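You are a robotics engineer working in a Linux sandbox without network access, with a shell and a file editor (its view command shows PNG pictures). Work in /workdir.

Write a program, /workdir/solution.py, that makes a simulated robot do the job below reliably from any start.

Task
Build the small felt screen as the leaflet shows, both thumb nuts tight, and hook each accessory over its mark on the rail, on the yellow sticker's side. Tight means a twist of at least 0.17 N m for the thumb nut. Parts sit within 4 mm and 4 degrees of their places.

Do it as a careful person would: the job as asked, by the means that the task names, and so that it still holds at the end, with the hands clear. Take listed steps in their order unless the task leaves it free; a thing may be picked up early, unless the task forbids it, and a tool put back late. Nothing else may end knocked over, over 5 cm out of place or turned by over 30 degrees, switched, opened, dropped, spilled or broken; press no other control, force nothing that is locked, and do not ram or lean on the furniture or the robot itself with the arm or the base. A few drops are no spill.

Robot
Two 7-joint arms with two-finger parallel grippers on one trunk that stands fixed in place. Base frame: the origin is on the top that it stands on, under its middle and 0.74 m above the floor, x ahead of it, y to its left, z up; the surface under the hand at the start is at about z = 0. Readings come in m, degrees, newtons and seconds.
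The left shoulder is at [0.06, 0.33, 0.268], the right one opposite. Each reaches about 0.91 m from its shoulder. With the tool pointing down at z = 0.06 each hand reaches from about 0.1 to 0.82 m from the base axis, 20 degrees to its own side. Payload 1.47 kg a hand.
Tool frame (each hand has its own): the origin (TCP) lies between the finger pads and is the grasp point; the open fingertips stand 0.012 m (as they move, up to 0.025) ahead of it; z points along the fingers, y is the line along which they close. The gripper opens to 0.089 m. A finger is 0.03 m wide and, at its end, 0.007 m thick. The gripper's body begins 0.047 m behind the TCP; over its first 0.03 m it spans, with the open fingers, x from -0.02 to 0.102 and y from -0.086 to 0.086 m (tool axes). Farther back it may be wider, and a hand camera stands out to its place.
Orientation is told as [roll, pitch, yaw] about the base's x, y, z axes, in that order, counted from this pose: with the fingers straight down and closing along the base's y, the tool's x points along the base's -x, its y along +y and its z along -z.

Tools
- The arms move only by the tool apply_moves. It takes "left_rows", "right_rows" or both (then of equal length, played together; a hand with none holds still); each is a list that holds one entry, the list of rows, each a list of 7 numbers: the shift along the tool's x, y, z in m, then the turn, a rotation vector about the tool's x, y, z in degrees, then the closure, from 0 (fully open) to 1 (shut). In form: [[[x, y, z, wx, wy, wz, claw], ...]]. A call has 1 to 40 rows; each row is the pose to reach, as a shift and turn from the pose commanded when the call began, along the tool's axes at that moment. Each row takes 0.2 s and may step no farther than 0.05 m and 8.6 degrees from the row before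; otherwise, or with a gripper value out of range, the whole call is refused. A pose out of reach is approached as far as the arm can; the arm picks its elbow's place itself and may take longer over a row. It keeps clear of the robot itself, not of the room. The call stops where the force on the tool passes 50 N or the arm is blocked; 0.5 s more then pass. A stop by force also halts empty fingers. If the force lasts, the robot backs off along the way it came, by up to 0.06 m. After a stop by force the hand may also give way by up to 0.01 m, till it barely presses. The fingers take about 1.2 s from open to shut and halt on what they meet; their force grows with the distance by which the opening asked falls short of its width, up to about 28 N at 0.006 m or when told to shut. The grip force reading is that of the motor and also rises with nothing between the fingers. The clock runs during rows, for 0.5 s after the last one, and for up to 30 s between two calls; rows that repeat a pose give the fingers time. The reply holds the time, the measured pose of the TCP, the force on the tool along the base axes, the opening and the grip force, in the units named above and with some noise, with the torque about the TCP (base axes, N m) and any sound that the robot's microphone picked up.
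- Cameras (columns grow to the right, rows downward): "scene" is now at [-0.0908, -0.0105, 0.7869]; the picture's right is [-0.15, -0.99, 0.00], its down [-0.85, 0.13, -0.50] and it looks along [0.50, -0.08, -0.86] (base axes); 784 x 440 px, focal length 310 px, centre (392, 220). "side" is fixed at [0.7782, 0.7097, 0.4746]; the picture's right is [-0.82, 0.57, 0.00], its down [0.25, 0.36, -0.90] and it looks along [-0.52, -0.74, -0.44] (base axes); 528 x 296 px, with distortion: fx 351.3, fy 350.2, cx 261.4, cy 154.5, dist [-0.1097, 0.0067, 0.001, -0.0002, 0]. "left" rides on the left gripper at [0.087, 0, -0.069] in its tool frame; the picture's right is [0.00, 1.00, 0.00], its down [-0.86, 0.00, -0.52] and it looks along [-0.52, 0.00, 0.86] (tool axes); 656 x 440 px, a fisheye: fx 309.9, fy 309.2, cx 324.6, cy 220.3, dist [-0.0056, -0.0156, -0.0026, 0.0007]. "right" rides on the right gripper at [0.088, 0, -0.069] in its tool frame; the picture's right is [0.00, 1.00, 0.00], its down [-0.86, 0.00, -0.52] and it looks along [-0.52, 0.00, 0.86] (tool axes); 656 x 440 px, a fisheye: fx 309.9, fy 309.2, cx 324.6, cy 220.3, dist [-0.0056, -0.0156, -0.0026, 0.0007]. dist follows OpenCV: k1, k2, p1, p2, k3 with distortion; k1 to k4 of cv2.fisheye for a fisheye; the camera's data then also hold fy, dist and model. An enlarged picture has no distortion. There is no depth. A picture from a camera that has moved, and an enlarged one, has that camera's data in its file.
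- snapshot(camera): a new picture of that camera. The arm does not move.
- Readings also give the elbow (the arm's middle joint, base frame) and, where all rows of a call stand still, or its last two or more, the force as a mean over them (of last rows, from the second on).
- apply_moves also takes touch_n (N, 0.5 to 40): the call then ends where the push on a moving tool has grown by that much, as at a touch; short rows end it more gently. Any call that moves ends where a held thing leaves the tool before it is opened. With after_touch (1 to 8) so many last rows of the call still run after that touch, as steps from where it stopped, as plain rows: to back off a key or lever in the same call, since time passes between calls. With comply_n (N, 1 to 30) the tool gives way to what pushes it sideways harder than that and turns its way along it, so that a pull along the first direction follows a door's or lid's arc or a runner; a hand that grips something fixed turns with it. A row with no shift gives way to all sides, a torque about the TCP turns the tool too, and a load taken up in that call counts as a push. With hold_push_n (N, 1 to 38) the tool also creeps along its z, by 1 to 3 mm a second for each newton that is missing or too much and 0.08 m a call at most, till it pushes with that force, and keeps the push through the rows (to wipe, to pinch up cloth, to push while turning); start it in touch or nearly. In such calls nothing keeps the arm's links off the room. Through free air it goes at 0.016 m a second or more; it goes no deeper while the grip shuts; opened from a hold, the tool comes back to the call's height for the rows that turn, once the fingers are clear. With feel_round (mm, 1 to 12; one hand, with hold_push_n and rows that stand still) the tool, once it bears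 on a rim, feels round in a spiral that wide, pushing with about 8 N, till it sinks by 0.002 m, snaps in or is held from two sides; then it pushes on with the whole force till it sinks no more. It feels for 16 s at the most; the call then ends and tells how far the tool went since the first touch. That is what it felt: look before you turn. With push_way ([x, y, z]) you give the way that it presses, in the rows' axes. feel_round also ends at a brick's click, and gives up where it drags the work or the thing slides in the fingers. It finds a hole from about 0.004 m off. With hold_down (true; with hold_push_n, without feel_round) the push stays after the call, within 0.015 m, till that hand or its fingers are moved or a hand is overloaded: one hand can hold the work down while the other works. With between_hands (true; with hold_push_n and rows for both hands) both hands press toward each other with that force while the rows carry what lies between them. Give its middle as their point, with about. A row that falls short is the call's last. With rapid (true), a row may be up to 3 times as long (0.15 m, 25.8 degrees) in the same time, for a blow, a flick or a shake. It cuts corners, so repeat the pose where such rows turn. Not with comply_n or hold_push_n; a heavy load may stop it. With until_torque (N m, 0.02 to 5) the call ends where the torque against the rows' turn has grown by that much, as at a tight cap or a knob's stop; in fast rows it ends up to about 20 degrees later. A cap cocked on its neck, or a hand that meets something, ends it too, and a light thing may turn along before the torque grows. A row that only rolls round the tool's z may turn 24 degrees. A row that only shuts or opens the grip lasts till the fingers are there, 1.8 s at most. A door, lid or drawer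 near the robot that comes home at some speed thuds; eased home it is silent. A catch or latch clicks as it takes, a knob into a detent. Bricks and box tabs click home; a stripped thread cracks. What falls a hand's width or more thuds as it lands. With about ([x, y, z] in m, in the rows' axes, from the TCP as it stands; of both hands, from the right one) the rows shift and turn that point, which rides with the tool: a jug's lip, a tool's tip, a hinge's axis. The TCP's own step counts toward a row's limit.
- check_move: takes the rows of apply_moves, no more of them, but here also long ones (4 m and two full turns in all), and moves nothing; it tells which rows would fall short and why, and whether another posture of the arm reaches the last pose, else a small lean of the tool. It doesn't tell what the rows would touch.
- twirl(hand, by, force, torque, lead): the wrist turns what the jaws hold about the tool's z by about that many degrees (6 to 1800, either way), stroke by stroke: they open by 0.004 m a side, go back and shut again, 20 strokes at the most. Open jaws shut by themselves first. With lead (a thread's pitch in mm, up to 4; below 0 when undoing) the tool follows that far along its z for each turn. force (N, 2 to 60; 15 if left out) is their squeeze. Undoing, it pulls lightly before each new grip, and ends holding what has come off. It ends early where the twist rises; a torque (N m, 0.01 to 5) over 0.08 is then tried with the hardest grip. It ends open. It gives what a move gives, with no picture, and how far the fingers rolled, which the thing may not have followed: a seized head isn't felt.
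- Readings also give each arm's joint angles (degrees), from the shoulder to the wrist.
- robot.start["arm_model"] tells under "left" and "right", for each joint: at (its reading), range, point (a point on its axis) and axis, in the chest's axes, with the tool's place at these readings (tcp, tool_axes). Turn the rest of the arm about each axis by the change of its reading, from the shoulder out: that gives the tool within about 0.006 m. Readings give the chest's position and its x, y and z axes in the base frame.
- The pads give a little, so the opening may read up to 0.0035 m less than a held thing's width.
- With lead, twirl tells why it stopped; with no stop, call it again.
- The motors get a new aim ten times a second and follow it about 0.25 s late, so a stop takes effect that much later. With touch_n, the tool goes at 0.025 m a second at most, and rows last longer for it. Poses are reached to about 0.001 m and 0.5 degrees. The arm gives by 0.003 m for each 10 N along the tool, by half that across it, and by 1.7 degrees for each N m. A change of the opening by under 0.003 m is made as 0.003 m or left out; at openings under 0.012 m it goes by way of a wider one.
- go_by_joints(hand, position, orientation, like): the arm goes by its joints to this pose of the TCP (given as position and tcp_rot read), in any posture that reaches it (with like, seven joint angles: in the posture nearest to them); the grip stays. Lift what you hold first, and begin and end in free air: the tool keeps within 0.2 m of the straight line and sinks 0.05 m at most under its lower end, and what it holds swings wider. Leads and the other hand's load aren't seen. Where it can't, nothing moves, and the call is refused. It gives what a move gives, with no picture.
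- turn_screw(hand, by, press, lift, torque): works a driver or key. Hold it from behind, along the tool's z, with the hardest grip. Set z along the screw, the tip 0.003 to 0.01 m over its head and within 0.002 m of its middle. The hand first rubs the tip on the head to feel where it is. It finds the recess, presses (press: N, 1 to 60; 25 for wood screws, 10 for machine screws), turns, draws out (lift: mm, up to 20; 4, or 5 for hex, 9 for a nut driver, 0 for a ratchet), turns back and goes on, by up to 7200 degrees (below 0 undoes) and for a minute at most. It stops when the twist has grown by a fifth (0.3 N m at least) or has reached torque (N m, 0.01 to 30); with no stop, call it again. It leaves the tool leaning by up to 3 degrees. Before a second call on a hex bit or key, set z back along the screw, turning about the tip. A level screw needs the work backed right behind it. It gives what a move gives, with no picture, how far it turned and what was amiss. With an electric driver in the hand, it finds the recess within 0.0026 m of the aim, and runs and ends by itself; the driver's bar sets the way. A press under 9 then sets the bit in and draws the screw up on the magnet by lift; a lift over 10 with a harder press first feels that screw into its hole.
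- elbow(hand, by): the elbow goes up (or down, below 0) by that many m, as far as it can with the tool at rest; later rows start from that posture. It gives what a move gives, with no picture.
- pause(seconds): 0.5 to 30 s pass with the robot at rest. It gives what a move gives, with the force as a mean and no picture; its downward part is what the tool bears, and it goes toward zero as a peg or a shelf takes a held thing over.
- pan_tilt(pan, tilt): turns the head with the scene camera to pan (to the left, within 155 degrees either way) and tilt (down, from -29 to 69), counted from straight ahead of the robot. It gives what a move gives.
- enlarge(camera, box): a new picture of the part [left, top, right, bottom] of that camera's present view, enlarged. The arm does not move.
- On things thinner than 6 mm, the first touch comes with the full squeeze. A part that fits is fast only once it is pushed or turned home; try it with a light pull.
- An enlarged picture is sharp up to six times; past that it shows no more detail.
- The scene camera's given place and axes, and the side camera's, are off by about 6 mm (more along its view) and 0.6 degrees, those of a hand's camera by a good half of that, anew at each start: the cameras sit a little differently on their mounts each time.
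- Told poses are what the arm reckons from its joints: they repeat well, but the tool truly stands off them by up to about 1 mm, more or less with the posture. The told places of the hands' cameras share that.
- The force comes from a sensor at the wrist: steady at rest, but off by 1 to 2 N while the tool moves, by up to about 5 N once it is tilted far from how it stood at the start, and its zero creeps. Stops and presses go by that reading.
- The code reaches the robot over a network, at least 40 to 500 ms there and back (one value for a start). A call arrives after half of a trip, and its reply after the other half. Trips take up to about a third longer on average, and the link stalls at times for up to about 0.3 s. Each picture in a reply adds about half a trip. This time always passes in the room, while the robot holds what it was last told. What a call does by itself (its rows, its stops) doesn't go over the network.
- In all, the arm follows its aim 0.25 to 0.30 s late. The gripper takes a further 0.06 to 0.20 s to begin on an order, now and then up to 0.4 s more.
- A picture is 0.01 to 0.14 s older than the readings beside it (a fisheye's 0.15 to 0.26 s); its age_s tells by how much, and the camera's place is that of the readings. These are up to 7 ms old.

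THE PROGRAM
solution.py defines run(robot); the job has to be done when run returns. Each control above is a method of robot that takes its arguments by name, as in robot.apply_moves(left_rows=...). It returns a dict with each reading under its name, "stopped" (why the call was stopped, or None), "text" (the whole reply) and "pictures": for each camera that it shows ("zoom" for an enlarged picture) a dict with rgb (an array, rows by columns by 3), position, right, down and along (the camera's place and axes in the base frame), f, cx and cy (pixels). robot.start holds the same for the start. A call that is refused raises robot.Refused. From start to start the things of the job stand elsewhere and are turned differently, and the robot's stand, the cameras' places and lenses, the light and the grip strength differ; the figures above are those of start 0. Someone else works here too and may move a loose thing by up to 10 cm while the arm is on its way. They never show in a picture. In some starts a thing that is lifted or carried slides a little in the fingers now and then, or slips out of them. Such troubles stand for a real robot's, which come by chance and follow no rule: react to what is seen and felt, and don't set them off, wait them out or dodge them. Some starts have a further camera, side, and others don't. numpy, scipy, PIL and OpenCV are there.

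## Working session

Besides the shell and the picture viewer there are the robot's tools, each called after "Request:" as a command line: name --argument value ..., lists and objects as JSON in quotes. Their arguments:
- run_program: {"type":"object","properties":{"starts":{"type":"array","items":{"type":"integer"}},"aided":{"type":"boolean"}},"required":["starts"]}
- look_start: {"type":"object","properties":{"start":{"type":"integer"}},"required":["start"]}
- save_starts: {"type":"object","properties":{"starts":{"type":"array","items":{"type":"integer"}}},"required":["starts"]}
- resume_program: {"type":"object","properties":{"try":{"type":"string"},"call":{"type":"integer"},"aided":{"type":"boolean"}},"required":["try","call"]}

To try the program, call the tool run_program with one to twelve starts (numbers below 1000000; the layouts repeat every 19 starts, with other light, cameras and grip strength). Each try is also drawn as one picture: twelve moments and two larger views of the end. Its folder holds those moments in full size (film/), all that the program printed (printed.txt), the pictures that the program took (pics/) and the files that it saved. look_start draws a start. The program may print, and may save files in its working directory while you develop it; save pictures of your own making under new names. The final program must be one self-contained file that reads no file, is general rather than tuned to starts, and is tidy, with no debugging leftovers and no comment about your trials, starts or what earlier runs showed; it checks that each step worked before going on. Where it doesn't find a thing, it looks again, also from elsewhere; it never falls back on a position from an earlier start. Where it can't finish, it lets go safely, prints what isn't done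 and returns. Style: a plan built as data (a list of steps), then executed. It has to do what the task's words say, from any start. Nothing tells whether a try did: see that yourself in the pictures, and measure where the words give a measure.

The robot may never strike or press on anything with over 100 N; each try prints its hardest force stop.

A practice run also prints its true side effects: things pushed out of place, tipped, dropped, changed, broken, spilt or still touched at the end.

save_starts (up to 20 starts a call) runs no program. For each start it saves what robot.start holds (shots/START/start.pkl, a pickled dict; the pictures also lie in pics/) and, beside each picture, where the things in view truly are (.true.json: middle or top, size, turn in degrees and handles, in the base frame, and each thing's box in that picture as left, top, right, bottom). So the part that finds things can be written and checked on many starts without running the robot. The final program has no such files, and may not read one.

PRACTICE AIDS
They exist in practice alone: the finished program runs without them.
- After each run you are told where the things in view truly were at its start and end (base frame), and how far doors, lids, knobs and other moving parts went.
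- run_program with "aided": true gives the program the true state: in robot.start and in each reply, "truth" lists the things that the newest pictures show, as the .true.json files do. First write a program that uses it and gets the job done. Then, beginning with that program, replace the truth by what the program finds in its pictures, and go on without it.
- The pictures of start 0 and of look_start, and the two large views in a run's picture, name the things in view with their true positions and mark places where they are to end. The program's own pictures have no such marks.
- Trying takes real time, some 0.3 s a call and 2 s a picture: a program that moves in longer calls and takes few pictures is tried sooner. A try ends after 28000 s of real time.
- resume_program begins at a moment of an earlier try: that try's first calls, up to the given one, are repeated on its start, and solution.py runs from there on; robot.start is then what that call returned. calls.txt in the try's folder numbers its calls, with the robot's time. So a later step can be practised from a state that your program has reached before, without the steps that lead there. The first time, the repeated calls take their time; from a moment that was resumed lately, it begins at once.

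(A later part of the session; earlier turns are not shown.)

```bash
cd /workdir && cat dev/src/50_bench.py
```

```text
# ---------------------------------------------------------------- getting about and finding things

SAFE_HEIGHT, TALLEST = 0.40, 0.30
ON_TABLE = (5, 5, 0.7, 0.1, 0.1, 4)
FROM_AFAR = (5, 5, 3, 0.1, 0.1, 4)
LEANING = (5, 5, 8, 6, 6, 4)
OVERLOOKS = (30, -10, -45), (55, 10, -28, -60)


class Bench:
    """The arms and what is known of the things; moves the hands through free space and looks."""

    def __init__(self, robot):
        self.robot = robot
        self.arms = [Arm(robot, "right"), Arm(robot, "left")]
        self.things = make_things()
        self.groups = [dict(group) for group in GROUPS]
        self.body = {arm: self.body_seen_by(arm) for arm in self.arms}

    def other(self, arm):
        return self.arms[arm is self.arms[0]]

    def standing(self, but=()):
        held = [arm.load for arm in self.arms]
        return [thing for thing in self.things.values()
                if thing.pose is not None and thing not in held and thing not in but]

    def covers(self):
        return [(thing.shape, thing.pose) for thing in self.standing(self.lost())]

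    def lost(self):
        return [thing for thing in self.things.values() if thing.lost]

    def body_seen_by(self, arm):
        """What an arm has to keep clear of on the robot: the head's mast and the other arm at rest."""
        body, other = Obstacles(), self.other(arm)
        body.add(frame(), (-0.03, 0, 0), (0, 0, 0.8), 0.045)
        body.add(frame(), (0, -0.03, 0.1), (0.07, 0.03, 0.17))
        body.add(frame(*other.chain.shoulder[:2]), (0, 0, 0), (0, 0, 0.15), 0.068)
        body.add(frame(*other.chain.shoulder), (0, 0, -0.06), (0, 0, 0), 0.12)
        return body.add_limbs(other.chain, other.chain.postures(self.lookout(other, 70))[0])

    def obstacles(self, but=(), extra=()):
        """The things, and the room behind the leaflet, where other work stands."""
        obstacles = Obstacles()
        for shape, pose in [(thing.shape, thing.pose) for thing in self.standing(but)] + list(extra):
            obstacles.add_thing(shape, pose)
        if self.things["leaflet"].pose is not None:
            obstacles.add(self.things["leaflet"].pose, (-0.9, 0.1, 0), (0.9, 0.6, TALLEST))
        return obstacles

    def clearance(self, arm, postures, obstacles, opening=None, loaded=True):
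        """The least gap that the arm, its gripper and its load keep at these postures."""
        tools, limbs = arm.chain.tool_poses(postures), arm.chain.limbs(postures)
        hand = carry_all(tools, gripper_shape(round(arm.width if opening is None else opening, 3)).skin)
        lowest = hand[..., 2].min()
        gaps = [obstacles.distance(hand), obstacles.distance(*limbs), self.body[arm].distance(hand),
                self.body[arm].distance(*limbs), arm.base.distance(hand)]
        if loaded and arm.load:
            load = carry_all(tools @ arm.hold, arm.load.shape.skin)
            gaps += [obstacles.distance(load), self.body[arm].distance(load), arm.base.distance(load)]
            lowest = min(lowest, load[..., 2].min())
        return min(*gaps, 10 * lowest, lowest + 15 * MM)

    def crowding(self, arm, poses):
        """What speaks against poses near the robot itself: that it keeps the hand from one of
        them, or from going a little farther back."""
        hand = carry_all(np.array(poses), gripper_shape(0.04).skin)
        if min(self.body[arm].distance(hand), arm.base.distance(hand)) > 40 * MM:
            return 0
        self.park(self.other(arm))
        return next((cost for cost, back in ((12, 0), (2, 10 * MM))
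                     if not all(arm.may_reach(shifted(pose, (-back, 0, 0))) for pose in poses)), 0)

    def overhead(self, arm, joints, height, pull):
        """A posture like this one with the hand at least so high, and drawn toward the roomy middle
        of its range by the share pull, or by more if it takes that."""
        pose = arm.chain.tool_poses(joints)[0]
        if pose[2, 3] >= height and not pull:
            return joints
        inward = (0.44, 0.6 * arm.chain.shoulder[1]) - pose[:2, 3]
        for share in np.linspace(pull, 1, 5):
            postures = arm.chain.postures(shifted(pose, [*share * inward, max(0, height - pose[2, 3])]))
            postures = [posture for posture in postures if np.abs(posture - joints).max() < 100]
            if postures:
                return min(postures, key=lambda posture: lengths(posture - joints))
        return joints

    def gap_along(self, arm, stops, obstacles):
        legs = [np.linspace(a, b, int(np.abs(b - a).max() / 3) + 2) for a, b in zip(stops, stops[1:])]
        return min(self.clearance(arm, leg, obstacles) for leg in legs)

    def sidestep(self, arm, joints, obstacles):
        """A posture a little way off that has more room round it and above it."""
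        pose, least = arm.chain.tool_poses(joints)[0], min(5 * MM, self.clearance(arm, joints, obstacles) - 0.5 * MM)
        ways = [frame(yaw=yaw, pitch=-pitch)[:3, 0] for yaw in range(0, 360, 45) for pitch in (10, 55)]
        best = -np.inf, joints
        for way in [-pose[:3, 2], *ways]:
            posture = min(arm.chain.postures(shifted(pose, 0.06 * way)), key=lambda p: lengths(p - joints), default=joints)
            if np.abs(posture - joints).max() < 40 and self.gap_along(arm, [joints, posture], obstacles) > least:
                room = self.gap_along(arm, [posture, self.overhead(arm, posture, 0.3, 0)], obstacles)
                best = max(best, (room + self.clearance(arm, posture, obstacles), posture), key=lambda step: step[0])
        return best[1]

    def routes(self, arm, goal):
        """Ways to the pose, from direct to roundabout, each with its stops, its least gap and
        the gap wished for."""
        other = self.other(arm)
        obstacles = self.obstacles(extra=other.hand_and_load()).add_limbs(other.chain, other.joints)
        if self.things["leaflet"].pose is None:
            obstacles.add(frame(), (0.25, -1.2, 0), (1.2, 1.2, TALLEST))
        hang = carry(arm.hold, arm.load.shape.corners())[:, 2].max() if arm.load else 0.025
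        lowest = 0.115 + hang if gap_between(arm.pose, goal)[0] > 0.08 else 0.0
        heights = [lowest, *(height for height in (0.22, 0.3, 0.38, 0.46) if height > lowest)]
        climbs = [(first, second) for first, second in itertools.combinations_with_replacement(heights, 2)
                  if arm.load or first == second]
        ends = sorted(arm.chain.postures(goal), key=lambda end: abs(end[2]) + abs(end[6] - arm.joints[6]) / 8)[:2]
        way_out, ways_in = [arm.joints], [[end] for end in ends]
        for _ in range(3):
            for pulls, way_in in itertools.product(((0, 0), (0.4, 0), (0, 0.4), (0.4, 0.4), (0.9, 0.9)), ways_in):
                tightest = self.clearance(arm, [arm.joints, way_in[-1]], obstacles)
                for first, second in climbs:
                    stops = [*way_out, self.overhead(arm, way_out[-1], first, pulls[0]),
                             self.overhead(arm, way_in[0], second, pulls[1]), *way_in]
                    gap = self.gap_along(arm, stops, obstacles)
                    if gap >= min(3 * MM, max(tightest, min(0, self.clearance(arm, arm.joints, obstacles))) - 1 * MM):
                        yield stops, gap, min(25 * MM, 0.8 * tightest)
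            way_out.append(self.sidestep(arm, way_out[-1], obstacles))
            ways_in = [[self.sidestep(arm, way_in[0], obstacles), *way_in] for way_in in ways_in]

    def travel(self, arm, goal):
        """Takes the hand to the pose by the lowest way that keeps well clear of everything."""
        best = -np.inf, None
        for stops, gap, enough in self.routes(arm, goal):
            best = max(best, (gap, stops), key=lambda route: route[0])
            if gap >= enough > 0:
                break
        log("travel", arm.side, show(goal), "gap", best[0])  #D
        if best[1] is None:
            raise Setback(f"there is no free way for the {arm.side} hand")
        for stop in best[1][1:]:
            if np.abs(stop - arm.joints).max() > 3:
                arm.swing(stop)
        arm.reach(goal)

    def lookout(self, arm, azimuth):
        """The pose high over the table from which a hand overlooks it, turned outward by azimuth."""
        x, y = arm.chain.shoulder[:2]
        return frame(x, y, SAFE_HEIGHT, azimuth * np.sign(y)) @ frame(0.4, yaw=180, pitch=22) @ FINGERS_DOWN

    def park(self, arm):
        goal = self.lookout(arm, 70)
        if gap_between(arm.pose, goal)[0] > 0.02:
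            self.travel(arm, goal)

    def viewpoint(self, arm, point, yaw, distance, aside):
        """A free pose from which the hand's camera sees the point, as near to this yaw as can be.
        The hand stays ahead of the trunk and, while something is lost, above all that can stand on the table."""
        obstacles, screens = self.obstacles(), self.obstacles(self.lost())
        least = 0.04, -np.inf, 0.23 if self.lost() else 0.0
        ray = np.array([-0.3, aside, 1.0]) / np.hypot(1.044, aside)
        turns = [(turn, tilt, more) for turn in (0, 180, 45, -45, 90, -90, 135, -135)
                 for tilt in (0, -18, 18, -35, 35) for more in (0, 0.04, 0.09, 0.16)]
        for turn, tilt, more in sorted(turns, key=lambda t: min(abs(t[0]), 70) / 25 + abs(t[1]) / 18 + t[2] / 0.05):
            pose = frame(*point, yaw + turn, tilt) @ FINGERS_DOWN @ frame(*-(arm.mount[:3, 3] + (distance + more) * ray))
            postures, eye = arm.chain.postures(pose), (pose @ arm.mount)[:3, 3]
            if (len(postures) and all(pose[:3, 3] > least) and self.clearance(arm, postures[0], obstacles) > 18 * MM
                    and screens.distance(np.linspace(eye, point, 30)[:-6]) > 4 * MM):
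                return pose
        raise Setback(f"the {arm.side} hand's camera cannot get near enough")

    def look(self, arm, point, yaw, distance, margin, aside=0.0):
        self.travel(arm, self.viewpoint(arm, point, yaw, distance, aside))
        return arm.photograph(self.covers, point, margin)

    def best_match(self, pictures, shape, guess, distance, angle, doubt=ON_TABLE):
        """The rating and the pose near the guess that goes best with the pictures."""
        starts = [guess]
        for picture in pictures:
            starts += itertools.islice(search(picture, shape, guess, distance, angle), 2)
        poses = [fit(pictures, shape, start, doubt, 3 * MM) for start in starts]
        best = max(((likeness(pictures, shape, pose), pose) for pose in poses),
                   key=lambda match: match[0] - lengths(carry(match[1] - guess, shape.middle)))
        for picture in pictures * (len(pictures) < 4): dump("match", picture, (shape, best[1]))  #D
        log("match", best[0], show(best[1]), "moved", show(inverse(guess) @ best[1]))  #D
        return best

    def group_shape(self, group):
        if len(group) == 1 and np.allclose(group[leader(group)], frame()):
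            return self.things[leader(group)].shape
        shape = Shape()
        for name, place in group.items():
            shape.include(self.things[name].shape, place)
        return shape

    def set_group(self, group, pose):
        for name, place in group.items():
            self.things[name].pose, self.things[name].lost = pose @ place, False

    def group_of(self, thing):
        return next(group for group in self.groups if thing.name in group)

    def regroup(self, thing, group, place):
        del self.group_of(thing)[thing.name]
        group[thing.name] = place
        self.groups = [other for other in self.groups if other and other is not group] + [group]

    def lose(self, thing, reason):
        """Has the thing looked for again, and apart from it what it stood with."""
        for name in self.group_of(thing):
            self.things[name].lost = True
        self.regroup(thing, {}, frame())
        return Mishap(f"the {thing.name} {reason}")

    def overlook(self, azimuths):
        """Pictures of the table from high up, by both hands' cameras."""
        pictures = []
        for arm in self.arms:
            self.park(self.other(arm))
            for azimuth in azimuths:
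                self.travel(arm, self.lookout(arm, azimuth))
                pictures.append(arm.photograph(self.covers))
        return pictures

    def pick_out(self, pictures, group, rests):
        """The poses on the whole table that look like the group; the best first, by how well the
        pictures agree on them."""
        thing, shape = self.things[leader(group)], self.group_shape(group)
        others, finds = self.obstacles(self.lost()), []
        for (index, picture), rest in itertools.product(enumerate(pictures), rests):
            starts = search(picture, shape, shifted(rest, (0.42, -0.1, 0)), 0.7, 180 * thing.shows_yaw(rest))
            free = (start for start in itertools.islice(starts, 40) if self.has_room(shape, start, others, 11 * MM))
            for start in itertools.islice(free, 3):
                pose = fit([picture], shape, start, FROM_AFAR, 4 * MM)
                pose[2] = start[2]
                seen = fit([picture], shape, pose, FROM_AFAR, 3 * MM)
                rating, in_view = picture.edge_agreement(shape, seen)
                rating *= picture.colour_agreement(shape, seen) * min(1, in_view / 0.7)
                finds.append((rating * (1 - picture.spill(shape, pose)) ** 2, index, pose))

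        def score(rating, _, pose):
            return rating * sum(max([rating ** 2 for rating, source, other in finds
                                     if source == index and thing.offset(pose, other) < 30 * MM], default=0)
                                for index in range(len(pictures)))

        ranked = []
        for find in sorted(finds, key=lambda find: -score(*find)):
            if score(*find) > 0.02 and all(lengths(carry(find[2] - pose, shape.middle)) > 30 * MM for pose in ranked):
                ranked.append(find[2])
                if len(ranked) < 4: log("pick out", thing.name, score(*find), show(find[2]))  #D
        return ranked

    def recognise(self, pictures, group, guess, rests, distance):
        """The rating and the pose of the best match near the guess, lying in any of these ways or leaning.
        The top counts extra, since little else tells a post from one turned end for end."""
        thing, shape = self.things[leader(group)], self.group_shape(group)
        others, middle = self.obstacles(self.lost()), carry(guess, shape.middle)
        top = shape.above(shape.corners()[:, 2].max() - 21 * MM)

        def plausible(pose):
            in_view = np.mean([picture.edge_agreement(shape, pose)[1] for picture in pictures])
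            return min(1, in_view / 0.4) * self.has_room(shape, pose, others, 7 * MM)

        def rating(pose):
            return likeness(pictures, shape, pose) * (0.8 + 0.5 * likeness(pictures, top, pose)) * plausible(pose)

        def is_borne(pose):
            skin = carry(pose, shape.skin)
            return skin[:, 2].min() > -2.5 * MM and min(skin[:, 2].min(), others.distance(skin)) < 2.5 * MM

        starts = [guess] + [shifted(rest, (middle - carry(rest, shape.middle)) * (1, 1, 0))
                            for rest in rests if np.abs(rest[2] - guess[2]).max() > 0.003]
        poses = [self.best_match(pictures, shape, start, distance, 180 * thing.shows_yaw(start))[1] for start in starts]
        starts = sorted(poses, key=rating)[-3:] if len(pictures) > 1 else []
        if len(rests) > 1:
            finds = itertools.islice(search_leaning(pictures, shape, middle, distance + 15 * MM), 40)
            starts += itertools.islice(filter(plausible, finds), 6)
        leaning = [fit(pictures, shape, start, LEANING, 6 * MM, frame(*carry(start, shape.middle))) for start in starts]
        options = [(1.0, pose) for pose in poses] + [(0.88, pose) for pose in leaning if is_borne(pose)]
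        log("recognise", thing.name, *["%.2f%s%.0f" % (rating(p), ":" if f == 1 else "L", tilt(p)) for f, p in options])  #D
        _, pose = max(options, key=lambda option: option[0] * rating(option[1]) * (1.15 if tilt(option[1]) < 10 else 1))
        return rating(pose), pose

    @staticmethod
    def has_room(shape, pose, others, overlap):
        """Whether the shape at the pose reaches no deeper than overlap into other things, and isn't one of them."""
        return (others.distance(carry(pose, shape.skin)) > -overlap
                and others.distance(carry(pose, shape.solids().mean(1))) > -3.5 * MM)

    def inspect(self, group, pose, rests, distance):
        """Searches round the pose in a wide view, or in three if it may have tumbled, and checks
        the find in two from either side. Gives the group's pose if it is there."""
        shape = self.group_shape(group)
        radius = lengths(shape.corners() - shape.middle).max()
        arm = min(self.arms, key=lambda arm: abs(lengths((pose[:3, 3] - arm.chain.shoulder)[:2]) - 0.35))
        self.park(self.other(arm))
        for distance, asides in ((distance, [0, -0.35, 0.35][:3 if len(rests) > 1 else 1]), (15 * MM, [-0.35, 0.35])):
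            middle = carry(pose, shape.middle)
            try:
                pictures = [self.look(arm, middle, heading(pose), 0.33 - middle[2] / 2, radius + distance, aside)
                            for aside in asides]
            except Setback:
                return None
            rating, pose = self.recognise(pictures, group, pose, rests, distance)
            log("INSPECT" + str(len(asides)), leader(group), rating, show(pose), off_truth(self.things[leader(group)], pose @ group[leader(group)]))  #D
            for picture in pictures: dump("inspect", picture, (shape, pose)); stash(leader(group), picture, pose=pose, width=arm.width, things={k: (t.pose, t.lost) for k, t in self.things.items()}, stage=len(asides), distance=distance)  #D
        return pose if rating > 0.5 else None

    def guesses(self, group, rests):
        """Where a group may be and how far from there: where it was last, then wherever it seems
        to be in pictures of the whole table, then in more of them from elsewhere."""
        name, pictures = leader(group), []
        if self.things[name].pose is not None:
            yield self.things[name].pose @ inverse(group[name]), 0.13
        for azimuths in OVERLOOKS:
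            pictures += self.overlook(azimuths)
            yield from ((pose, 0.06) for pose in self.pick_out(pictures, group, rests)[:4])

    def locate(self, group, rests):
        """Makes sure where a group is, and tells whether it was found; if not, it stays lost."""
        for name in group:
            self.things[name].lost = True
        for guess, distance in self.guesses(group, rests):
            pose = self.inspect(group, guess, rests, distance)
            if pose is not None:
                self.set_group(group, pose)
                return True
        return False

    def survey(self):
        """Finds the things and sets the hands' cameras right."""
        for arm in self.arms:
            arm.rise(SAFE_HEIGHT - arm.pose[2, 3], 20 * MM)
            arm.call("elbow", hand=arm.side, by=0.3)
        pictures = []
        for azimuths in OVERLOOKS:
            missing = [group for group in self.groups if self.things[leader(group)].pose is None]
            pictures += self.overlook(azimuths) if missing else []
            for group in missing:
                for pose in self.pick_out(pictures, group, [frame()])[:1]:
                    self.set_group(group, pose)
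        for name in ("leaflet", "foot"):
            if self.things[name].pose is None:
                raise Setback(f"the {name} is not to be seen")
        for arm in self.arms[::-1]:
            self.calibrate(arm)
        for group in self.groups[2:]:
            self.locate(group, [frame()])

    def calibrate(self, arm):
        """Corrects the camera's mount by views of the foot, or of a nearer thing, from all round."""
        self.park(self.other(arm))
        handy = arm.chain.shoulder * (1, 0.5, 0) + (0.35, 0, 0)
        nearest = sorted((thing for thing in self.standing() if thing.shape.colour in HUES),
                         key=lambda thing: lengths(thing.pose[:3, 3] - handy))
        for thing in [self.things["foot"], *nearest]:
            point = min(carry(thing.pose, thing.sights), key=lambda point: lengths(point - handy))
            if lengths((point - arm.chain.shoulder)[:2]) > 0.58:
                continue
            pictures, poses = [], []
            for turn, distance in ((0, 0.3), (90, 0.17), (180, 0.3), (270, 0.17), (180, 0.17)):
                try:
                    picture = self.look(arm, point, heading(thing.pose) + turn, distance, distance / 2.5)
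                except Setback:
                    continue
                rating, pose = self.best_match([picture], thing.shape, thing.pose, 25 * MM, 5, (5, 5, 4, 0.4, 0.4, 3))
                if rating > 0.4:
                    pictures.append(picture)
                    poses.append(pose)
            if len(pictures) >= 3:
                correction, thing.pose = fit_mount(pictures, thing.shape, poses)
                arm.mount = arm.mount @ correction
                return
        raise Setback(f"the {arm.side} hand's camera could not be set right")
```

```bash
cd /workdir && cat dev/src/60_hands.py
```

```text
# ---------------------------------------------------------------- picking up and putting down

HELD_FAST = (1, 0.4, 0.2, 0.3, 0.15, 0.3)
HELD_LOOSE = (2, 0.6, 3, 0.6, 3, 0.6)


@dataclass
class Choice:
    """Which arm takes which thing by which grip, with its hand at which pose, and where to:
    into the screen if fitting, else onto the table."""
    cost: float = np.inf
    thing: Thing = None
    arm: Arm = None
    grip: Grip = None
    hand: np.ndarray = None
    goal: np.ndarray = None
    fitting: bool = False


def cheapest(choices):
    return min(choices, key=lambda choice: choice.cost, default=Choice())


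class Handler(Bench):
    """Chooses grips, takes things up and sets them down."""

    def __init__(self, robot):
        super().__init__(robot)
        self.failures = collections.defaultdict(list)
        self.last_try = Choice()

    def effort(self, arm, pose, opening, obstacles, rise=0.05):
        """How awkward it is for the arm to come down to this pose; infinite where it can't."""
        stops = []
        for height in np.linspace(0, rise, int(rise / 0.1) + 2):
            postures = arm.chain.postures(raised(pose, height))
            if not len(postures):
                return np.inf
            stops.append(min(postures, key=lambda posture: lengths(posture - stops[-1])) if stops else postures[0])
        way = np.vstack([np.linspace(a, b, 4) for a, b in zip(stops, stops[1:])])
        gap = self.clearance(arm, way, obstacles, opening, loaded=False)
        if gap < 1 * MM or np.abs(np.diff(stops, axis=0)).max() > 60:
            return np.inf
        swivel, bend, roll = np.abs(way[:, 2]).max(), way[:, 3], np.abs(way[:, 6]).max()
        return (max(0, 14 - gap / MM) / 3 + swivel / 60 + max(0, bend.max() - 163) / 8 + max(0, 80 - bend.min()) / 25
                + max(0, roll - 145) / 30 + self.crowding(arm, [pose, raised(pose, rise)]))

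    def choose(self, thing, pose, goals, fitting):
        """The easiest way to take the thing from the pose to one of the goals, which all lie alike."""
        if not goals:
            return Choice()
        obstacles = self.obstacles([thing])
        rise = self.free_height(carry(goals[0], thing.shape.skin), obstacles) + 20 * MM
        best, efforts = Choice(), {}

        def effort(arm, hand, opening, rise):
            key = arm, (hand.round(4) + 0.0).tobytes(), opening
            if key not in efforts:
                efforts[key] = self.effort(arm, hand, opening, obstacles, rise)
            return efforts[key]

        for (cost, grip), arm in itertools.product(thing.usable_grips([pose, goals[0]], fitting), self.arms):
            cost += self.grudge(thing, arm, pose @ grip.pose)
            if fitting and "nut" in thing.name and not self.may_roll(arm, goals[0]):
                cost += 10
            if cost < best.cost:
                cost += effort(arm, pose @ grip.pose, grip.opening, self.hover_height(thing, pose, grip))
            for goal in goals:
                if cost < best.cost:
                    total = cost + effort(arm, goal @ grip.pose, grip.opening, rise)
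                    best = cheapest([best, Choice(total, thing, arm, grip, pose @ grip.pose, goal, fitting)])
        return best

    def may_roll(self, arm, pose):
        """Whether the hand's camera can swing round over the pose without nearing the other arm's base."""
        return lengths((pose[:3, 3] - self.other(arm).chain.shoulder)[:2]) > 0.24

    @staticmethod
    def hover_height(thing, pose, grip):
        """How far above its grip the hand is clear of the thing."""
        return carry(pose, thing.shape.corners())[:, 2].max() + 50 * MM - (pose @ grip.pose)[2, 3]

    def grudge(self, thing, arm, hand):
        """What speaks against a hand's pose: that the same or a similar one has failed."""
        return sum(0.8 + 3 * max(0, 1 - gap_between(hand, failed)[1] / 40)
                   for failed in self.failures[thing, arm])

    def close_views(self, arm, thing, yaw):
        aside = 0.3 * (len(thing.sights) > 1)
        return [self.look(arm, point, yaw, 0.2, 0.07, aside) for point in carry(thing.pose, thing.sights)]

    def update(self, thing, rating, pose):
        """Takes over a pose that the pictures confirm; else the thing counts as lost."""
        if rating < 0.35:
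            raise self.lose(thing, "is not where it was")
        thing.pose = pose

    def take(self, choice):
        """Looks at the thing from near by, grips it and lifts it clear."""
        thing, arm, grip = choice.thing, choice.arm, choice.grip
        self.last_try = choice
        log("TAKE", thing.name, arm.side, choice.cost, show(grip.pose))  #D
        self.park(self.other(arm))
        arm.open_to(grip.opening)
        pictures = self.close_views(arm, thing, heading(thing.pose @ grip.pose @ FINGERS_DOWN))
        self.update(thing, *self.best_match(pictures, thing.shape, thing.pose, 20 * MM, 12 * thing.shows_yaw(thing.pose)))
        self.travel(arm, raised(thing.pose @ grip.pose, self.hover_height(thing, thing.pose, grip)))
        picture = arm.photograph(self.covers, carry(thing.pose @ grip.pose, (0, 0, 0.015)), 50 * MM)
        pose = fit([picture], thing.shape, thing.pose, (1, 1, 0.4, 0.1, 0.1, 0.3), 2 * MM)
        dump("last look", picture, (thing.shape, pose))  #D
        log("last look", rate([picture], thing.shape, pose), show(inverse(thing.pose) @ pose), off_truth(thing, pose))  #D
        self.update(thing, rate([picture], thing.shape, pose), pose)
        self.regroup(thing, {}, frame())
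        self.grasp(arm, thing, grip)
        self.withdraw(arm)

    @staticmethod
    def grasp(arm, thing, grip):
        """Goes the last bit to the thing and shuts the fingers on it."""
        thing.lost = True
        arm.reach(thing.pose @ grip.pose, 4 * MM, touch_n=6)
        arm.open_to(0)
        if not -4.5 * MM < arm.width - grip.width < 2 * MM:
            raise Setback(f"the grip on the {thing.name} failed")
        thing.lost = False
        arm.load, arm.hold, arm.berths = thing, inverse(arm.pose) @ thing.pose, [thing.pose]
        arm.hold[1, 3] = inverse(grip.pose)[1, 3]
        DEBUG["lifted"] = arm.reply.get("t", 0)  #D

    @staticmethod
    def check_hold(arm, pictures):
        """Measures how the load sits in the fingers; it may have slid down or swung in them.

        A panel is squashed by the grip and seen edge on, so only its sideways place shows.
        """
        thing, held, pinch = arm.load, arm.pose @ arm.hold, arm.pose @ frame(z=0.015)
        shape, pose = thing.shape, held

        def sag(pose):
            return np.abs(carry(pose - held, thing.shape.corners())[:, 2]).max()

        def score(pose):
            return rate(pictures, shape, pose) - 8 * sag(pose) - 0.15 * (gap_between(pose, held)[1] > 3)

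        if "panel" in thing.name:
            shape = panel_shape("plain", min(arm.width / MM, 9))
            shape.members = thing.shape.members
        else:
            guesses = [raised(held, -drop * MM) for drop in (0, 4, 8, 12)]
            guesses += [pinch @ frame(pitch=swing) @ inverse(pinch) @ held for swing in (4, -4, 8, -8, 12, -12)]
            pose = max((fit(pictures, shape, guess, HELD_LOOSE, 2.5 * MM, pinch) for guess in guesses), key=score)
        loose = pose  #D
        if sag(pose) < 2 * MM and gap_between(pose, held)[1] < 3:
            pose = fit(pictures, shape, held, HELD_FAST, 2.5 * MM, pinch)
        else: log("NOTE slide", thing.name, arm.reply.get("t", 0) - DEBUG["lifted"], show(inverse(held) @ pose), off_truth(thing, pose))  #D
        log("hold", rate(pictures, shape, pose), show(inverse(held) @ pose), "sag", sag(loose) * 1e3, off_truth(thing, pose).lower() if "panel" in thing.name else off_truth(thing, pose))  #D
        for picture in pictures: dump("hold", picture, (shape, pose))  #D
        arm.hold = inverse(arm.pose) @ pose

    @staticmethod
    def free_height(points, obstacles):
        """How far the points have to rise to be clear of the obstacles."""
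        heights = np.arange(30 * MM, 0.2, 10 * MM)
        return next((height for height in heights if obstacles.distance(points + (0, 0, height)) > 20 * MM), 0.2)

    def withdraw(self, arm):
        """Lifts the hand straight up till it is clear, or its load is."""
        skin = carry(arm.hold, arm.load.shape.skin) if arm.load else gripper_shape(round(arm.width, 3)).skin
        arm.move(raised(arm.aim, self.free_height(carry(arm.pose, skin), self.obstacles())), 5 * MM)

    def release(self, arm):
        """Lets go of what is between the fingers and lifts the hand clear."""
        if arm.load:
            arm.load.pose, arm.load = arm.pose @ arm.hold, None
        if arm.closure == 1:
            arm.open_to(arm.width + 12 * MM)
        self.withdraw(arm)

    def free_spots(self, thing, rest, near, extra):
        """Poses for the thing on the table amid the other things, the roomiest and nearest first."""
        obstacles = self.obstacles([thing], extra)
        corners = [carry(other.pose, other.shape.corners())[:, :2] for other in self.standing([self.things["leaflet"]])]
        columns = np.array([(-0.04, 0), *(arm.chain.shoulder[:2] for arm in self.arms)])
        amid = Delaunay(np.vstack([*corners, columns]))
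        centred, spots = shifted(rest, carry(rest, thing.shape.middle) * (-1, -1, 0)), []
        for x, y, yaw in itertools.product(np.arange(0.14, 0.6, 0.03), np.arange(-0.6, 0.6, 0.03), range(0, 360, 45)):
            pose = frame(x, y, 0, yaw) @ centred
            if amid.find_simplex(carry(pose, thing.shape.corners())[:, :2]).min() >= 0:
                gap = obstacles.distance(carry(pose, thing.shape.skin[::3]))
                cramped = max(0, 0.26 - lengths(columns - (x, y)).min())
                if gap > 20 * MM:
                    spots.append((lengths((x, y) - near[:2]) + 8 * max(0, 0.07 - gap) + 8 * cramped, pose))
        return [pose for _, pose in sorted(spots, key=lambda spot: spot[0])]

    def set_down(self, arm, spot):
        """Stands the load on the table; it has to be looked at again before it is taken."""
        thing = arm.load
        arm.berths.append(spot)
        self.travel(arm, raised(spot @ inverse(arm.hold), 40 * MM))
        self.check_hold(arm, [arm.photograph(self.covers)])
        arm.move(raised(spot @ inverse(arm.hold), 12 * MM), 4 * MM, touch_n=4)
        if not arm.move(raised(arm.aim, -22 * MM), 1 * MM, rest=0, touch_n=3):
            raise Setback(f"the {thing.name} does not reach the table")
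        log("set down", thing.name, show(inverse(spot) @ arm.pose @ arm.hold), arm.force)  #D
        self.release(arm)
        thing.pose, thing.lost = spot, True

    def meetings(self, giver, taker):
        """Grips for the taker that are nearer to the load's top than the giver's, each with a pose
        of the load in the air at which both hands lean down toward it."""
        thing, held = giver.load, inverse(giver.hold)
        hand = Obstacles().add_thing(gripper_shape(round(giver.width, 3)), held)
        for rest in thing.rests:
            for _, grip in thing.usable_grips([rest]):
                up, across = -held[:3, 2] - grip.pose[:3, 2], held[:3, 2] - grip.pose[:3, 2]
                skin = carry(grip.pose, gripper_shape(grip.opening).skin)
                if not 0.5 < lengths(across) < 1.5 or hand.distance(skin) < 20 * MM:
                    continue
                up, across = up / lengths(up), across / lengths(across) * np.sign(taker.chain.shoulder[1])
                turned = frame()
                turned[:3, :3] = np.cross(across, up), across, up
                turned[:3, 3] = -carry(turned, (held + grip.pose)[:3, 3] / 2)
                for x, yaw in itertools.product((0.36, 0.28, 0.44), (0, 30, -30)):
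                    yield grip, frame(x, 0, 0.36, yaw) @ turned

    def hand_over(self, giver):
        """Passes the load to the other hand if that gets it more nearly upright. Gives the arm that has it."""
        taker, thing, obstacles = self.other(giver), giver.load, self.obstacles()
        for grip, pose in self.meetings(giver, taker):
            if (self.effort(giver, pose @ inverse(giver.hold), giver.width, obstacles) < 4
                    and self.effort(taker, pose @ grip.pose, grip.opening, obstacles) < 4):
                break
        else:
            return giver
        self.travel(giver, pose @ inverse(giver.hold))
        taker.open_to(grip.opening)
        self.travel(taker, pose @ grip.pose @ frame(z=-0.07))
        picture = taker.photograph(giver.hand_and_load)
        thing.pose = fit([picture], thing.shape, giver.pose @ giver.hold, (2, 3, 3, 1, 2, 1), 8 * MM,
                         pose @ frame(*thing.shape.middle))
        dump("meeting", picture, (thing.shape, thing.pose))  #D
        log("meeting", rate([picture], thing.shape, thing.pose), show(inverse(giver.pose @ giver.hold) @ thing.pose), off_truth(thing, thing.pose))  #D
        try:
            self.grasp(taker, thing, grip)
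            taker.berths = []
        finally:
            leaver = giver if taker.load else taker
            leaver.load = None
            leaver.open_to(min(leaver.width + 13 * MM, FULL_OPENING))
            leaver.move(leaver.aim @ frame(z=-0.07), 8 * MM)
            self.park(leaver)
        return taker
```

```bash
cd /workdir && cat dev/src/70_job.py dev/src/80_run.py
```

```text
# ---------------------------------------------------------------- setting the parts into the screen

POST_TOP, RAIL_TOP, STUD_TOP = 165 * MM, 179 * MM, 188 * MM
ACROSS = [(0, 0), (0, 1), (0, -1), (0, 2), (0, -2)]
AROUND = [(0, 0), *((1.8 * np.cos(angle), 1.8 * np.sin(angle)) for angle in np.arange(6) * np.pi / 3)]
NUT_OPENING = 37 * MM
TIGHT = 0.25


def on_screen(x, z):
    """A pose in the plane of the screen, from mm along the foot and above the table."""
    return frame(x * MM, 12.5 * MM, z * MM)


def spread(pose, axis):
    """The pose and two more to either side of it, for a fit that might else settle on the wrong edges."""
    return [pose @ frame(**{axis: shift * MM}) for shift in (0, 4, -4)]


class Fitter(Handler):
    """The ways in which parts go in. Each takes the arm that holds the part over its place, that
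    place in the foot's axes and the kind of part that it goes onto. built maps the parts that
    are in to their places."""

    def __init__(self, robot):
        super().__init__(robot)
        self.built = self.group_of(self.things["foot"])

    @property
    def foot(self):
        return self.things["foot"].pose

    def locate_foot(self, pictures, pivot):
        """Brings the screen's pose up to date, unless too little of the foot shows."""
        shape = self.things["foot"].shape
        pose = best_fit(pictures, shape, spread(level(self.foot), "y"), (2, 2, 0.6, 0.08, 0.08, 0.2), 3 * MM, pivot)
        pose = best_fit(pictures, shape, spread(pose, "x"), (2, 0.3, 0.3, 0.05, 0.05, 0.1), 3 * MM, pivot)
        log("screen", rate(pictures, shape, pose), show(inverse(self.foot @ pivot) @ pose @ pivot), "z", (pose @ pivot - pivot)[2, 3] * 1e3)  #D
        dump("screen", pictures[0], (shape, pose))  #D
        if rate(pictures, shape, pose) < 0.45:
            pose = max(pose, self.best_match(pictures, shape, level(self.foot), 25 * MM, 6)[1],
                       key=lambda pose: rate(pictures, shape, pose))
        screen = self.group_shape(self.built)
        if rate(pictures, shape, pose) > 0.3:
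            self.set_group(self.built, pose)
        elif rate(pictures, screen, fit(pictures, screen, self.foot, ON_TABLE, 3 * MM)) < 0.3:
            self.things["foot"].lost = True
            raise Mishap("the screen is not where it was")
        else: log("NOTE foot hidden", rate(pictures, screen, fit(pictures, screen, self.foot, ON_TABLE, 3 * MM)))  #D

    def leanings(self):
        """The foot's pose as it seems from above when the posts stand upright or lean in their sockets."""
        socket = on_screen(0, 20)
        return [self.foot @ socket @ frame(roll=lean) @ inverse(socket) for lean in (0, -1, 1)]

    def site(self, pictures, onto, mouths):
        """The foot's pose as told by the parts round the mouths (poses in its axes), which have a little play."""
        pivot = frame(*np.mean([mouth[:3, 3] for mouth in mouths], axis=0))
        self.locate_foot(pictures, pivot)
        if onto == "foot":
            return self.foot
        shape = self.group_shape({name: place for name, place in self.built.items() if onto in name and (
            onto == "rail" or any(abs(place[0, 3] - mouth[0, 3]) < 0.02 for mouth in mouths))})
        if onto == "post" and "rail" in self.built:
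            shape = shape.above(RAIL_TOP)
        pose = best_fit(pictures, shape, self.leanings(), (1.3, 1.1, 0.3, 0.4, 0.25, 0.4), 2.5 * MM, pivot)
        log("site", rate(pictures, shape, pose), show(inverse(self.foot @ pivot) @ pose @ pivot))  #D
        dump("site", pictures[0], (shape, pose))  #D
        return frame(*(pose @ pivot)[:3, 3], heading(pose)) @ inverse(pivot)

    def measure(self, arm, onto, mouths):
        """Looks at the load and at the mouths that it has to enter, and gives their site."""
        pictures = [arm.photograph(self.covers, (self.foot @ mouth)[:3, 3], 45 * MM) for mouth in mouths]
        pictures.append(arm.photograph(self.covers))
        self.check_hold(arm, pictures)
        return self.site(pictures, onto, mouths)

    def line_up(self, arm, place, onto, mouth, heights):
        """Comes down over the place by stages, measuring at each; gives what measure gives."""
        site = self.foot
        for height in heights:
            arm.steer(raised(site @ place, height) @ inverse(arm.hold), arm.hold[:3, 3], 4 * MM, touch_n=5)
            site = self.measure(arm, onto, [frame(*place[:2, 3], mouth)])
        return site

    def press_home(self, arm, goal, force=4, slack=2.5 * MM):
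        """Lowers the load till it bears, and tells whether it then is as low as the goal."""
        def left_over():
            return (arm.pose @ arm.hold - goal)[2, 3]

        arm.move(raised(arm.aim, -left_over() - 4 * MM), 1 * MM, rest=0, touch_n=force)
        log("home", show(inverse(goal) @ arm.pose @ arm.hold), arm.force, bool(arm.reply["stopped"]))  #D
        if slack < left_over() < slack + 9 * MM:
            self.check_hold(arm, [arm.photograph(self.covers)])
        return left_over() < slack

    def straighten(self, arm, goal, place):
        """Moves the seated load from the goal to its place on the foot, which sets leaning posts upright;
        along the foot, where the pictures tell less, only half the way. Gives its new goal."""
        goal = shifted(goal, self.foot[:3, :3] @ ((place - inverse(self.foot) @ goal)[:3, 3] * (0.5, 1, 0)))
        arm.move(shifted(arm.aim, (goal - arm.pose @ arm.hold)[:3, 3] * (1, 1, 0)), 1 * MM, touch_n=6)
        log("straighten", (inverse(self.foot) @ goal - place)[:2, 3] * 1e3, (inverse(self.foot) @ arm.pose @ arm.hold - place)[:2, 3] * 1e3, arm.force)  #D
        return goal

    def feel_in(self, arm, goal, slack=2.5 * MM):
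        """Lowers the load into its opening, feeling round where it bears on the rim."""
        for width in (2, 3, 4, None):
            if self.press_home(arm, goal, 4 if width == 2 else 7, slack):
                return
            if width:
                arm.play(np.zeros((3, 6)), hold_push_n=8, feel_round=width)
                log("felt", arm.reply.get("the %s tool went since the first touch" % arm.side))  #D
        raise Setback(f"the {arm.load.name} does not go in")

    def peck(self, arm, pose, point, offsets):
        """Lowers the load's point into an opening whose mouth it touches at the pose, trying
        one offset (mm, in the foot's axes) after the other. Gives the shift that let it in."""
        point = carry(arm.hold, point)
        for offset in offsets:
            shift = self.foot[:3, :2] @ offset * MM
            arm.steer(raised(shifted(pose, shift), 2.5 * MM) @ inverse(arm.hold), point, rest=3, touch_n=3)
            free, above = arm.force[2], arm.aim
            for step in range(1, 7):
                arm.move(raised(above, -1.1 * MM * step), rest=3)
                if arm.force[2] - free > 0.6:
                    break
            log("peck", offset, "at", (carry(arm.pose, point) - carry(pose @ inverse(arm.hold), point)) @ self.foot[:3, :3] * 1e3, arm.force[2] - free, arm.reply[arm.side + "_torque"])  #D
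            if arm.force[2] - free <= 0.6:
                return shift
            arm.reach(above, 2 * MM)
        raise Setback(f"the {arm.load.name} does not go in")

    def look_past(self, arm, place, mouth):
        """Holds a long part beside the posts, so that it doesn't hide them, and measures there."""
        ahead = np.sign((place @ inverse(arm.hold))[0, 0])
        for along, across in itertools.product((0.08, 0.03, -0.02), np.array([0.05, -0.05]) * np.sign(self.foot[0, 1])):
            hand = self.foot @ frame(ahead * along, across, STUD_TOP + 25 * MM) @ level(place) @ inverse(arm.hold)
            if any(gap > 8 * MM for _, gap, _ in self.routes(arm, hand)):
                self.travel(arm, hand)
                return self.measure(arm, "post", [on_screen(side * 150, mouth / MM) for side in (ahead, -ahead)])
        raise Setback(f"the {arm.side} hand's camera cannot see the posts")

    def level_on(self, arm, perch):
        """Presses a long part lightly onto the posts, which levels it and tells how high it hangs."""
        arm.reach(raised(perch, 38 * MM) @ inverse(arm.hold), 8 * MM)
        arm.move(raised(perch, 16 * MM) @ inverse(arm.hold), 3 * MM, touch_n=4)
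        touched = arm.move(raised(perch, -10 * MM) @ inverse(arm.hold), 1 * MM, rest=0, touch_n=5)
        held = arm.pose @ arm.hold
        log("NOTE " * int(abs(held[2, 3] - perch[2, 3]) > 2 * MM) + "perch", show(inverse(perch) @ held), arm.force, bool(touched))  #D
        if not touched:
            raise Setback(f"the {arm.load.name} does not bear on the posts")
        arm.hold = inverse(arm.pose) @ level(held, perch[2, 3])
        arm.rise(9 * MM, 3 * MM)

    def lower_by_ends(self, arm, place, mouth, perch, half, inset, offsets):
        """Brings a long part down between or onto the posts, slanted so that one end goes in
        before the other. Shifted by perch, it would bear on both. Gives its pose when it is home."""
        site = self.look_past(arm, place, mouth)
        entry = site @ level(place, mouth)
        self.level_on(arm, entry @ perch)
        near = np.sign(inverse(arm.hold)[0, 0])
        end = np.array([near * half, 0, 0])
        slant = frame(*end) @ frame(pitch=near * 1.8) @ frame(*-end)
        self.peck(arm, entry @ frame(-near * inset) @ slant, end, offsets)
        second = entry @ frame(0.6 * near * inset) @ slant
        shift = self.peck(arm, raised(second, entry[2, 3] - carry(second, -end)[2]), -end, offsets)
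        arm.reach(raised(shifted(entry, shift / 2), -9 * MM) @ inverse(arm.hold), 1 * MM, touch_n=5)
        return site @ place

    def plant(self, arm, place, onto):
        """Sets a post into its socket."""
        goal = self.line_up(arm, place, onto, 32 * MM, (50 * MM, 33 * MM)) @ place
        arm.steer(raised(goal, 24.5 * MM) @ inverse(arm.hold), arm.hold[:3, 3], touch_n=4)
        self.feel_in(arm, goal)

    def slide_in(self, arm, place, _):
        """Slides a panel down the posts' grooves."""
        goal = self.lower_by_ends(arm, place, POST_TOP, frame(y=7 * MM), 0.142, 2 * MM, ACROSS)
        arm.move(raised(goal, 8 * MM) @ inverse(arm.hold), 3 * MM, touch_n=6)
        if not self.press_home(arm, goal):
            raise Setback(f"the {arm.load.name} sticks")

    def lay_on(self, arm, place, _):
        """Lays the rail over the posts' studs."""
        goal = self.lower_by_ends(arm, place, STUD_TOP, frame(10 * MM), 0.15, 0, AROUND)
        if not self.press_home(arm, goal, slack=4 * MM):
            raise Setback("the rail sticks")
        self.straighten(arm, goal, place)

    def screw_on(self, arm, place, onto):
        """Sets a thumb nut on its stud, runs it down and tightens it."""
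        goal = self.line_up(arm, place, onto, STUD_TOP, (40 * MM, 29 * MM)) @ place
        for offset in AROUND:
            over = shifted(raised(goal, 12 * MM), self.foot[:3, :2] @ offset * MM)
            arm.steer(over @ inverse(arm.hold), arm.hold[:3, 3], touch_n=3)
            if self.press_home(arm, goal, slack=7.5 * MM):
                return self.tighten(arm, self.straighten(arm, goal, place))
            arm.rise(3 * MM, 2 * MM)
        raise Setback(f"the {arm.load.name} does not go onto the stud")

    def tighten(self, arm, goal):
        """Turns the nut till it is tight. One that binds too early, or never, is undone again."""
        nut, rolled = arm.load, 0.0
        nut.pose, arm.load = goal, None
        while rolled < 3000:
            stopped = arm.call("twirl", hand=arm.side, by=1800, torque=TIGHT, lead=1.0) or ""
            turn = arm.reply.get("fingers rolled", 0.0)
            rolled += turn
            arm.closure = 1 - NUT_OPENING / FULL_OPENING
            log("twirl", rolled, stopped, show(inverse(nut.pose) @ arm.pose @ FINGERS_DOWN), arm.width)  #D
            if "torque" in stopped and rolled > 1000:
                return
            if "torque" in stopped or turn < 60:
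                break
            arm.move(frame(*goal[:2, 3], arm.pose[2, 3], heading(arm.pose @ FINGERS_DOWN)) @ FINGERS_DOWN, 1 * MM)
        while rolled > 0 and arm.width > NUT_OPENING - 9 * MM:
            arm.call("twirl", hand=arm.side, by=-1800, lead=-1.0)
            rolled -= max(abs(arm.reply.get("fingers rolled", 0.0)), 200)
        arm.open_to(NUT_OPENING)
        nut.lost = True
        raise Setback(f"the {nut.name} does not run down the thread")

    def hook_on(self, arm, place, onto):
        """Hangs an accessory on the rail: its back goes against the rail, then its hook down over it."""
        clear = STUD_TOP + 12 * MM - place[2, 3]
        site = self.line_up(arm, place @ frame(y=-8 * MM), onto, RAIL_TOP, (clear, 40 * MM))
        goal = site @ place
        arm.reach(raised(goal @ frame(y=-4 * MM), 21 * MM) @ inverse(arm.hold), 3 * MM, touch_n=4)
        for push in (1.3 * MM, 2.6 * MM, 0):
            arm.move(raised(goal @ frame(y=push), 19 * MM) @ inverse(arm.hold), 1 * MM, rest=2)
            log("against", arm.force)  #D
            if self.press_home(arm, goal, slack=4 * MM):
                self.straighten(arm, goal, place)
                return
            arm.rise(5 * MM, 2 * MM)
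        raise Setback(f"the {arm.load.name} does not go over the rail")


# ---------------------------------------------------------------- the job

@dataclass
class Step:
    """A kind of part, the way it goes in, its place on the foot, and the kind of part it goes onto."""
    part: str
    method: object
    place: np.ndarray
    onto: str

    def __str__(self):
        return f"{self.part} at {self.place[0, 3] / MM:+.0f} mm along the foot"


PLAN = [
    Step("post", Fitter.plant, on_screen(-150, 10), "foot"),
    Step("post", Fitter.plant, on_screen(150, 10), "foot"),
    Step("grey panel", Fitter.slide_in, on_screen(0, 32), "post"),
    Step("blue panel", Fitter.slide_in, on_screen(0, 98), "post"),
    Step("rail", Fitter.lay_on, on_screen(0, 165), "post"),
    Step("nut", Fitter.screw_on, on_screen(-150, 179), "post"),
    Step("nut", Fitter.screw_on, on_screen(150, 179), "post"),
    Step("card pocket", Fitter.hook_on, on_screen(-32, 114), "rail"),
    Step("pen cup", Fitter.hook_on, on_screen(-96, 89), "rail"),
    Step("headset hook", Fitter.hook_on, on_screen(96, 109), "rail"),
    Step("clip dish", Fitter.hook_on, on_screen(32, 129), "rail"),
]
ATTEMPTS = 7


class Builder(Fitter):
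    """Carries out steps, and sets things right after a setback."""

    def parts_for(self, step):
        return [thing for thing in self.things.values()
                if thing.name.endswith(step.part) and thing.name not in self.built]

    def goals(self, step, thing):
        return [self.foot @ step.place @ frame(yaw=turn) for turn in thing.turns]

    def finished_screen(self):
        return [(thing.shape, self.foot @ step.place) for step in PLAN for thing in self.parts_for(step)[:1]]

    def find_again(self, group):
        """Looks for a lost group and, if it has come apart, for each of its members."""
        members = [self.things[name] for name in group]
        if self.locate(group, members[0].rests if len(members) == 1 else [frame()]) or group is self.built:
            return
        for thing in members if len(members) > 1 else []:
            self.regroup(thing, {}, frame())
            self.locate(self.group_of(thing), thing.rests)
        for thing in members:
            thing.lost &= bool(thing.grips)

    def find_lost(self, step):
        """Looks for what is lost, and gives the parts that would do for the step."""
        for group in list(self.groups):
            if self.things[leader(group)].lost:
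                self.find_again(group)
        if self.things["foot"].lost:
            raise Mishap("the screen is not to be seen")
        things = [thing for thing in self.parts_for(step) if not thing.lost]
        if not things:
            raise Mishap(f"the {step.part} is not to be seen")
        return things

    def put_aside(self, arm):
        """Sets the load on a free spot of the table, as nearly upright as the grip allows."""
        obstacles = self.obstacles()
        for rest in arm.load.rests:
            if tilt(rest @ inverse(arm.hold)) > 110:
                for spot in self.free_spots(arm.load, rest, arm.pose[:3, 3], self.finished_screen())[:400]:
                    if self.effort(arm, spot @ inverse(arm.hold), arm.width + 13 * MM, obstacles) < 3:
                        return self.set_down(arm, spot)
        raise Setback(f"there is no room to put the {arm.load.name} down")

    def is_handy(self, step, thing, spot, grips):
        """Whether it is easy to fit the thing from the spot or, if it lies there, to take it by one of the grips."""
        if tilt(spot) < 1:
            return self.choose(thing, spot, self.goals(step, thing), True).cost < 4
        obstacles = self.obstacles([thing])
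        return any(self.effort(arm, spot @ grip.pose, grip.opening, obstacles) < 2 for grip in grips for arm in self.arms)

    def detour(self, step, thing):
        """The easiest way to move the thing to a handy spot, and as nearly upright as one move allows."""
        middle = (thing.pose + self.foot @ step.place)[:3, 3] / 2
        worst = 1 if tilt(thing.pose) < 10 else max(tilt(thing.pose) + 20, 95)
        for rest in thing.rests:
            if tilt(rest) < worst and thing.usable_grips([thing.pose, rest]):
                onward = [grip for better in thing.rests if tilt(better) < tilt(rest) - 30
                          for _, grip in thing.usable_grips([rest, better])[:4]]
                spots = (spot for spot in self.free_spots(thing, rest, middle, self.finished_screen())[:180:3]
                         if self.is_handy(step, thing, spot, onward))
                choice = self.choose(thing, thing.pose, list(itertools.islice(spots, 12)), False)
                if choice.arm:
                    return choice
        return Choice()

    def easiest(self, step, things):
        """The easiest next move for one of the things: to its place, or first to a better spot."""
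        direct = cheapest(self.choose(thing, thing.pose, self.goals(step, thing), True) for thing in things)
        detour = cheapest(self.detour(step, thing) for thing in things if direct.cost > 6)
        return cheapest([direct, replace(detour, cost=detour.cost + 4)])

    def clearings(self, step, things):
        """Ways to move a later step's part off one of the things, each with the cost of what follows."""
        for later in PLAN:
            for other in self.parts_for(later):
                if later.part != step.part and not other.lost and any(
                        lengths((other.pose - thing.pose)[:2, 3]) < 0.16 for thing in things):
                    pose, other.pose = other.pose, None
                    rest = self.easiest(step, things).cost
                    other.pose = pose
                    move = self.detour(later, other) if rest < np.inf else Choice()
                    yield replace(move, cost=move.cost + rest + 1)

    def fetch(self, step):
        """Takes the step's part, and gives the arm that holds it. A part that can't be fitted with
        any grip that reaches it is first freed, set down elsewhere or turned upright."""
        for _ in range(6):
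            things = self.find_lost(step)
            choice = self.easiest(step, things)
            if choice.cost > 11:
                choice = cheapest([choice, *self.clearings(step, things)])
            if choice.arm:
                self.take(choice)
                if choice.fitting:
                    return choice.arm
                self.set_down(choice.arm, choice.goal)
            else:
                lift = cheapest(self.choose(thing, thing.pose, [raised(thing.pose, 0.1)], False)
                                for thing in things if tilt(thing.pose) > 45)
                if not lift.arm:
                    break
                self.take(lift)
                self.put_aside(self.hand_over(lift.arm))
        raise Setback(f"the {step.part} is out of reach")

    def confirm(self, arm, thing, step):
        """Checks by picture that the part sits at its place, in doubt also from another side,
        and counts it as built if so. Only what hangs on the rail is free to sit a little off."""
        self.regroup(thing, self.built, step.place)
        thing.pose, yaw, pictures = self.foot @ step.place, heading(arm.pose @ FINGERS_DOWN), []
        sight, hangs = frame(*thing.sights.mean(0)), step.onto == "rail"
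        for turn in (0, 90):
            pictures += self.close_views(arm, thing, yaw + turn) + [arm.photograph(self.covers)]
            site = self.site(pictures, "rail" if hangs else "foot", [step.place @ sight])
            places = spread(site @ step.place, "x") if hangs else [foot @ step.place for foot in self.leanings()]
            pose = best_fit(pictures, thing.shape, places, (2, 2, 0.5, 3, 0.3, 1), 4 * MM, sight)
            offset = lengths(carry(pose - places[0], sight[:3, 3]))
            log("CONFIRM", thing.name, likeness(pictures, thing.shape, pose), offset * 1e3, show(inverse(places[0] @ sight) @ pose @ sight))  #D
            for picture in pictures[:-1]: dump("confirm", picture, (thing.shape, pose))  #D
            if likeness(pictures, thing.shape, pose) > 0.35 and not (hangs and offset > 3 * MM):
                return
        raise self.lose(thing, "does not sit at its place")

    def attempt(self, step, tries):
        arm = next((arm for arm in self.arms if arm.load), None)
        if arm and (tries % 2 == 0 or self.things["foot"].lost or not self.last_try.fitting):
            self.put_aside(arm)
            arm = None
        arm = arm or self.fetch(step)
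        thing, obstacles = arm.load, self.obstacles()
        rise = self.free_height(carry(self.foot @ step.place, thing.shape.skin), obstacles)
        goal = min(self.goals(step, thing), key=lambda goal: self.effort(
            arm, goal @ inverse(arm.hold), arm.width + 13 * MM, obstacles, rise + 20 * MM))
        arm.berths.append(goal)
        self.travel(arm, raised(goal @ inverse(arm.hold), rise))
        step.method(self, arm, inverse(self.foot) @ goal, step.onto)
        self.release(arm)
        self.confirm(arm, thing, step)

    def back_off(self):
        """Lifts a hand that is low clear, with its load if it has one."""
        for arm in self.arms:
            if arm.pose[2, 3] < 0.3 or (arm.closure == 1 and not arm.load):
                (self.withdraw if arm.load else self.release)(arm)

    def perform(self, step):
        """Tries a step till it works, and tells whether it did."""
        for tries in range(ATTEMPTS):
            try:
                if tries:
                    self.back_off()
                self.attempt(step, tries)
                return True
            except Setback as setback:
                print(f"{step}: {setback}")
                log("SETBACK", str(step), str(setback))  #D
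                if not isinstance(setback, Mishap):
                    self.failures[self.last_try.thing, self.last_try.arm].append(self.last_try.hand)
        return False

    def finish(self):
        """Frees both hands and takes them out of the way."""
        for arm in self.arms:
            for action in (self.free_hand, self.park):
                try:
                    action(arm)
                except Setback as setback:
                    print(setback)

    def free_hand(self, arm):
        if arm.load:
            self.withdraw(arm)
            self.put_aside(arm)
        elif arm.pose[2, 3] < 0.3:
            self.release(arm)


def run(robot):
    builder, to_do = Builder(robot), list(PLAN)
    try:
        builder.survey()
        while to_do and builder.perform(to_do[0]):
            to_do.pop(0)
    except Setback as setback:
        print(setback)
    builder.finish()
    for step in to_do:
        print(f"not done: {step}")
```

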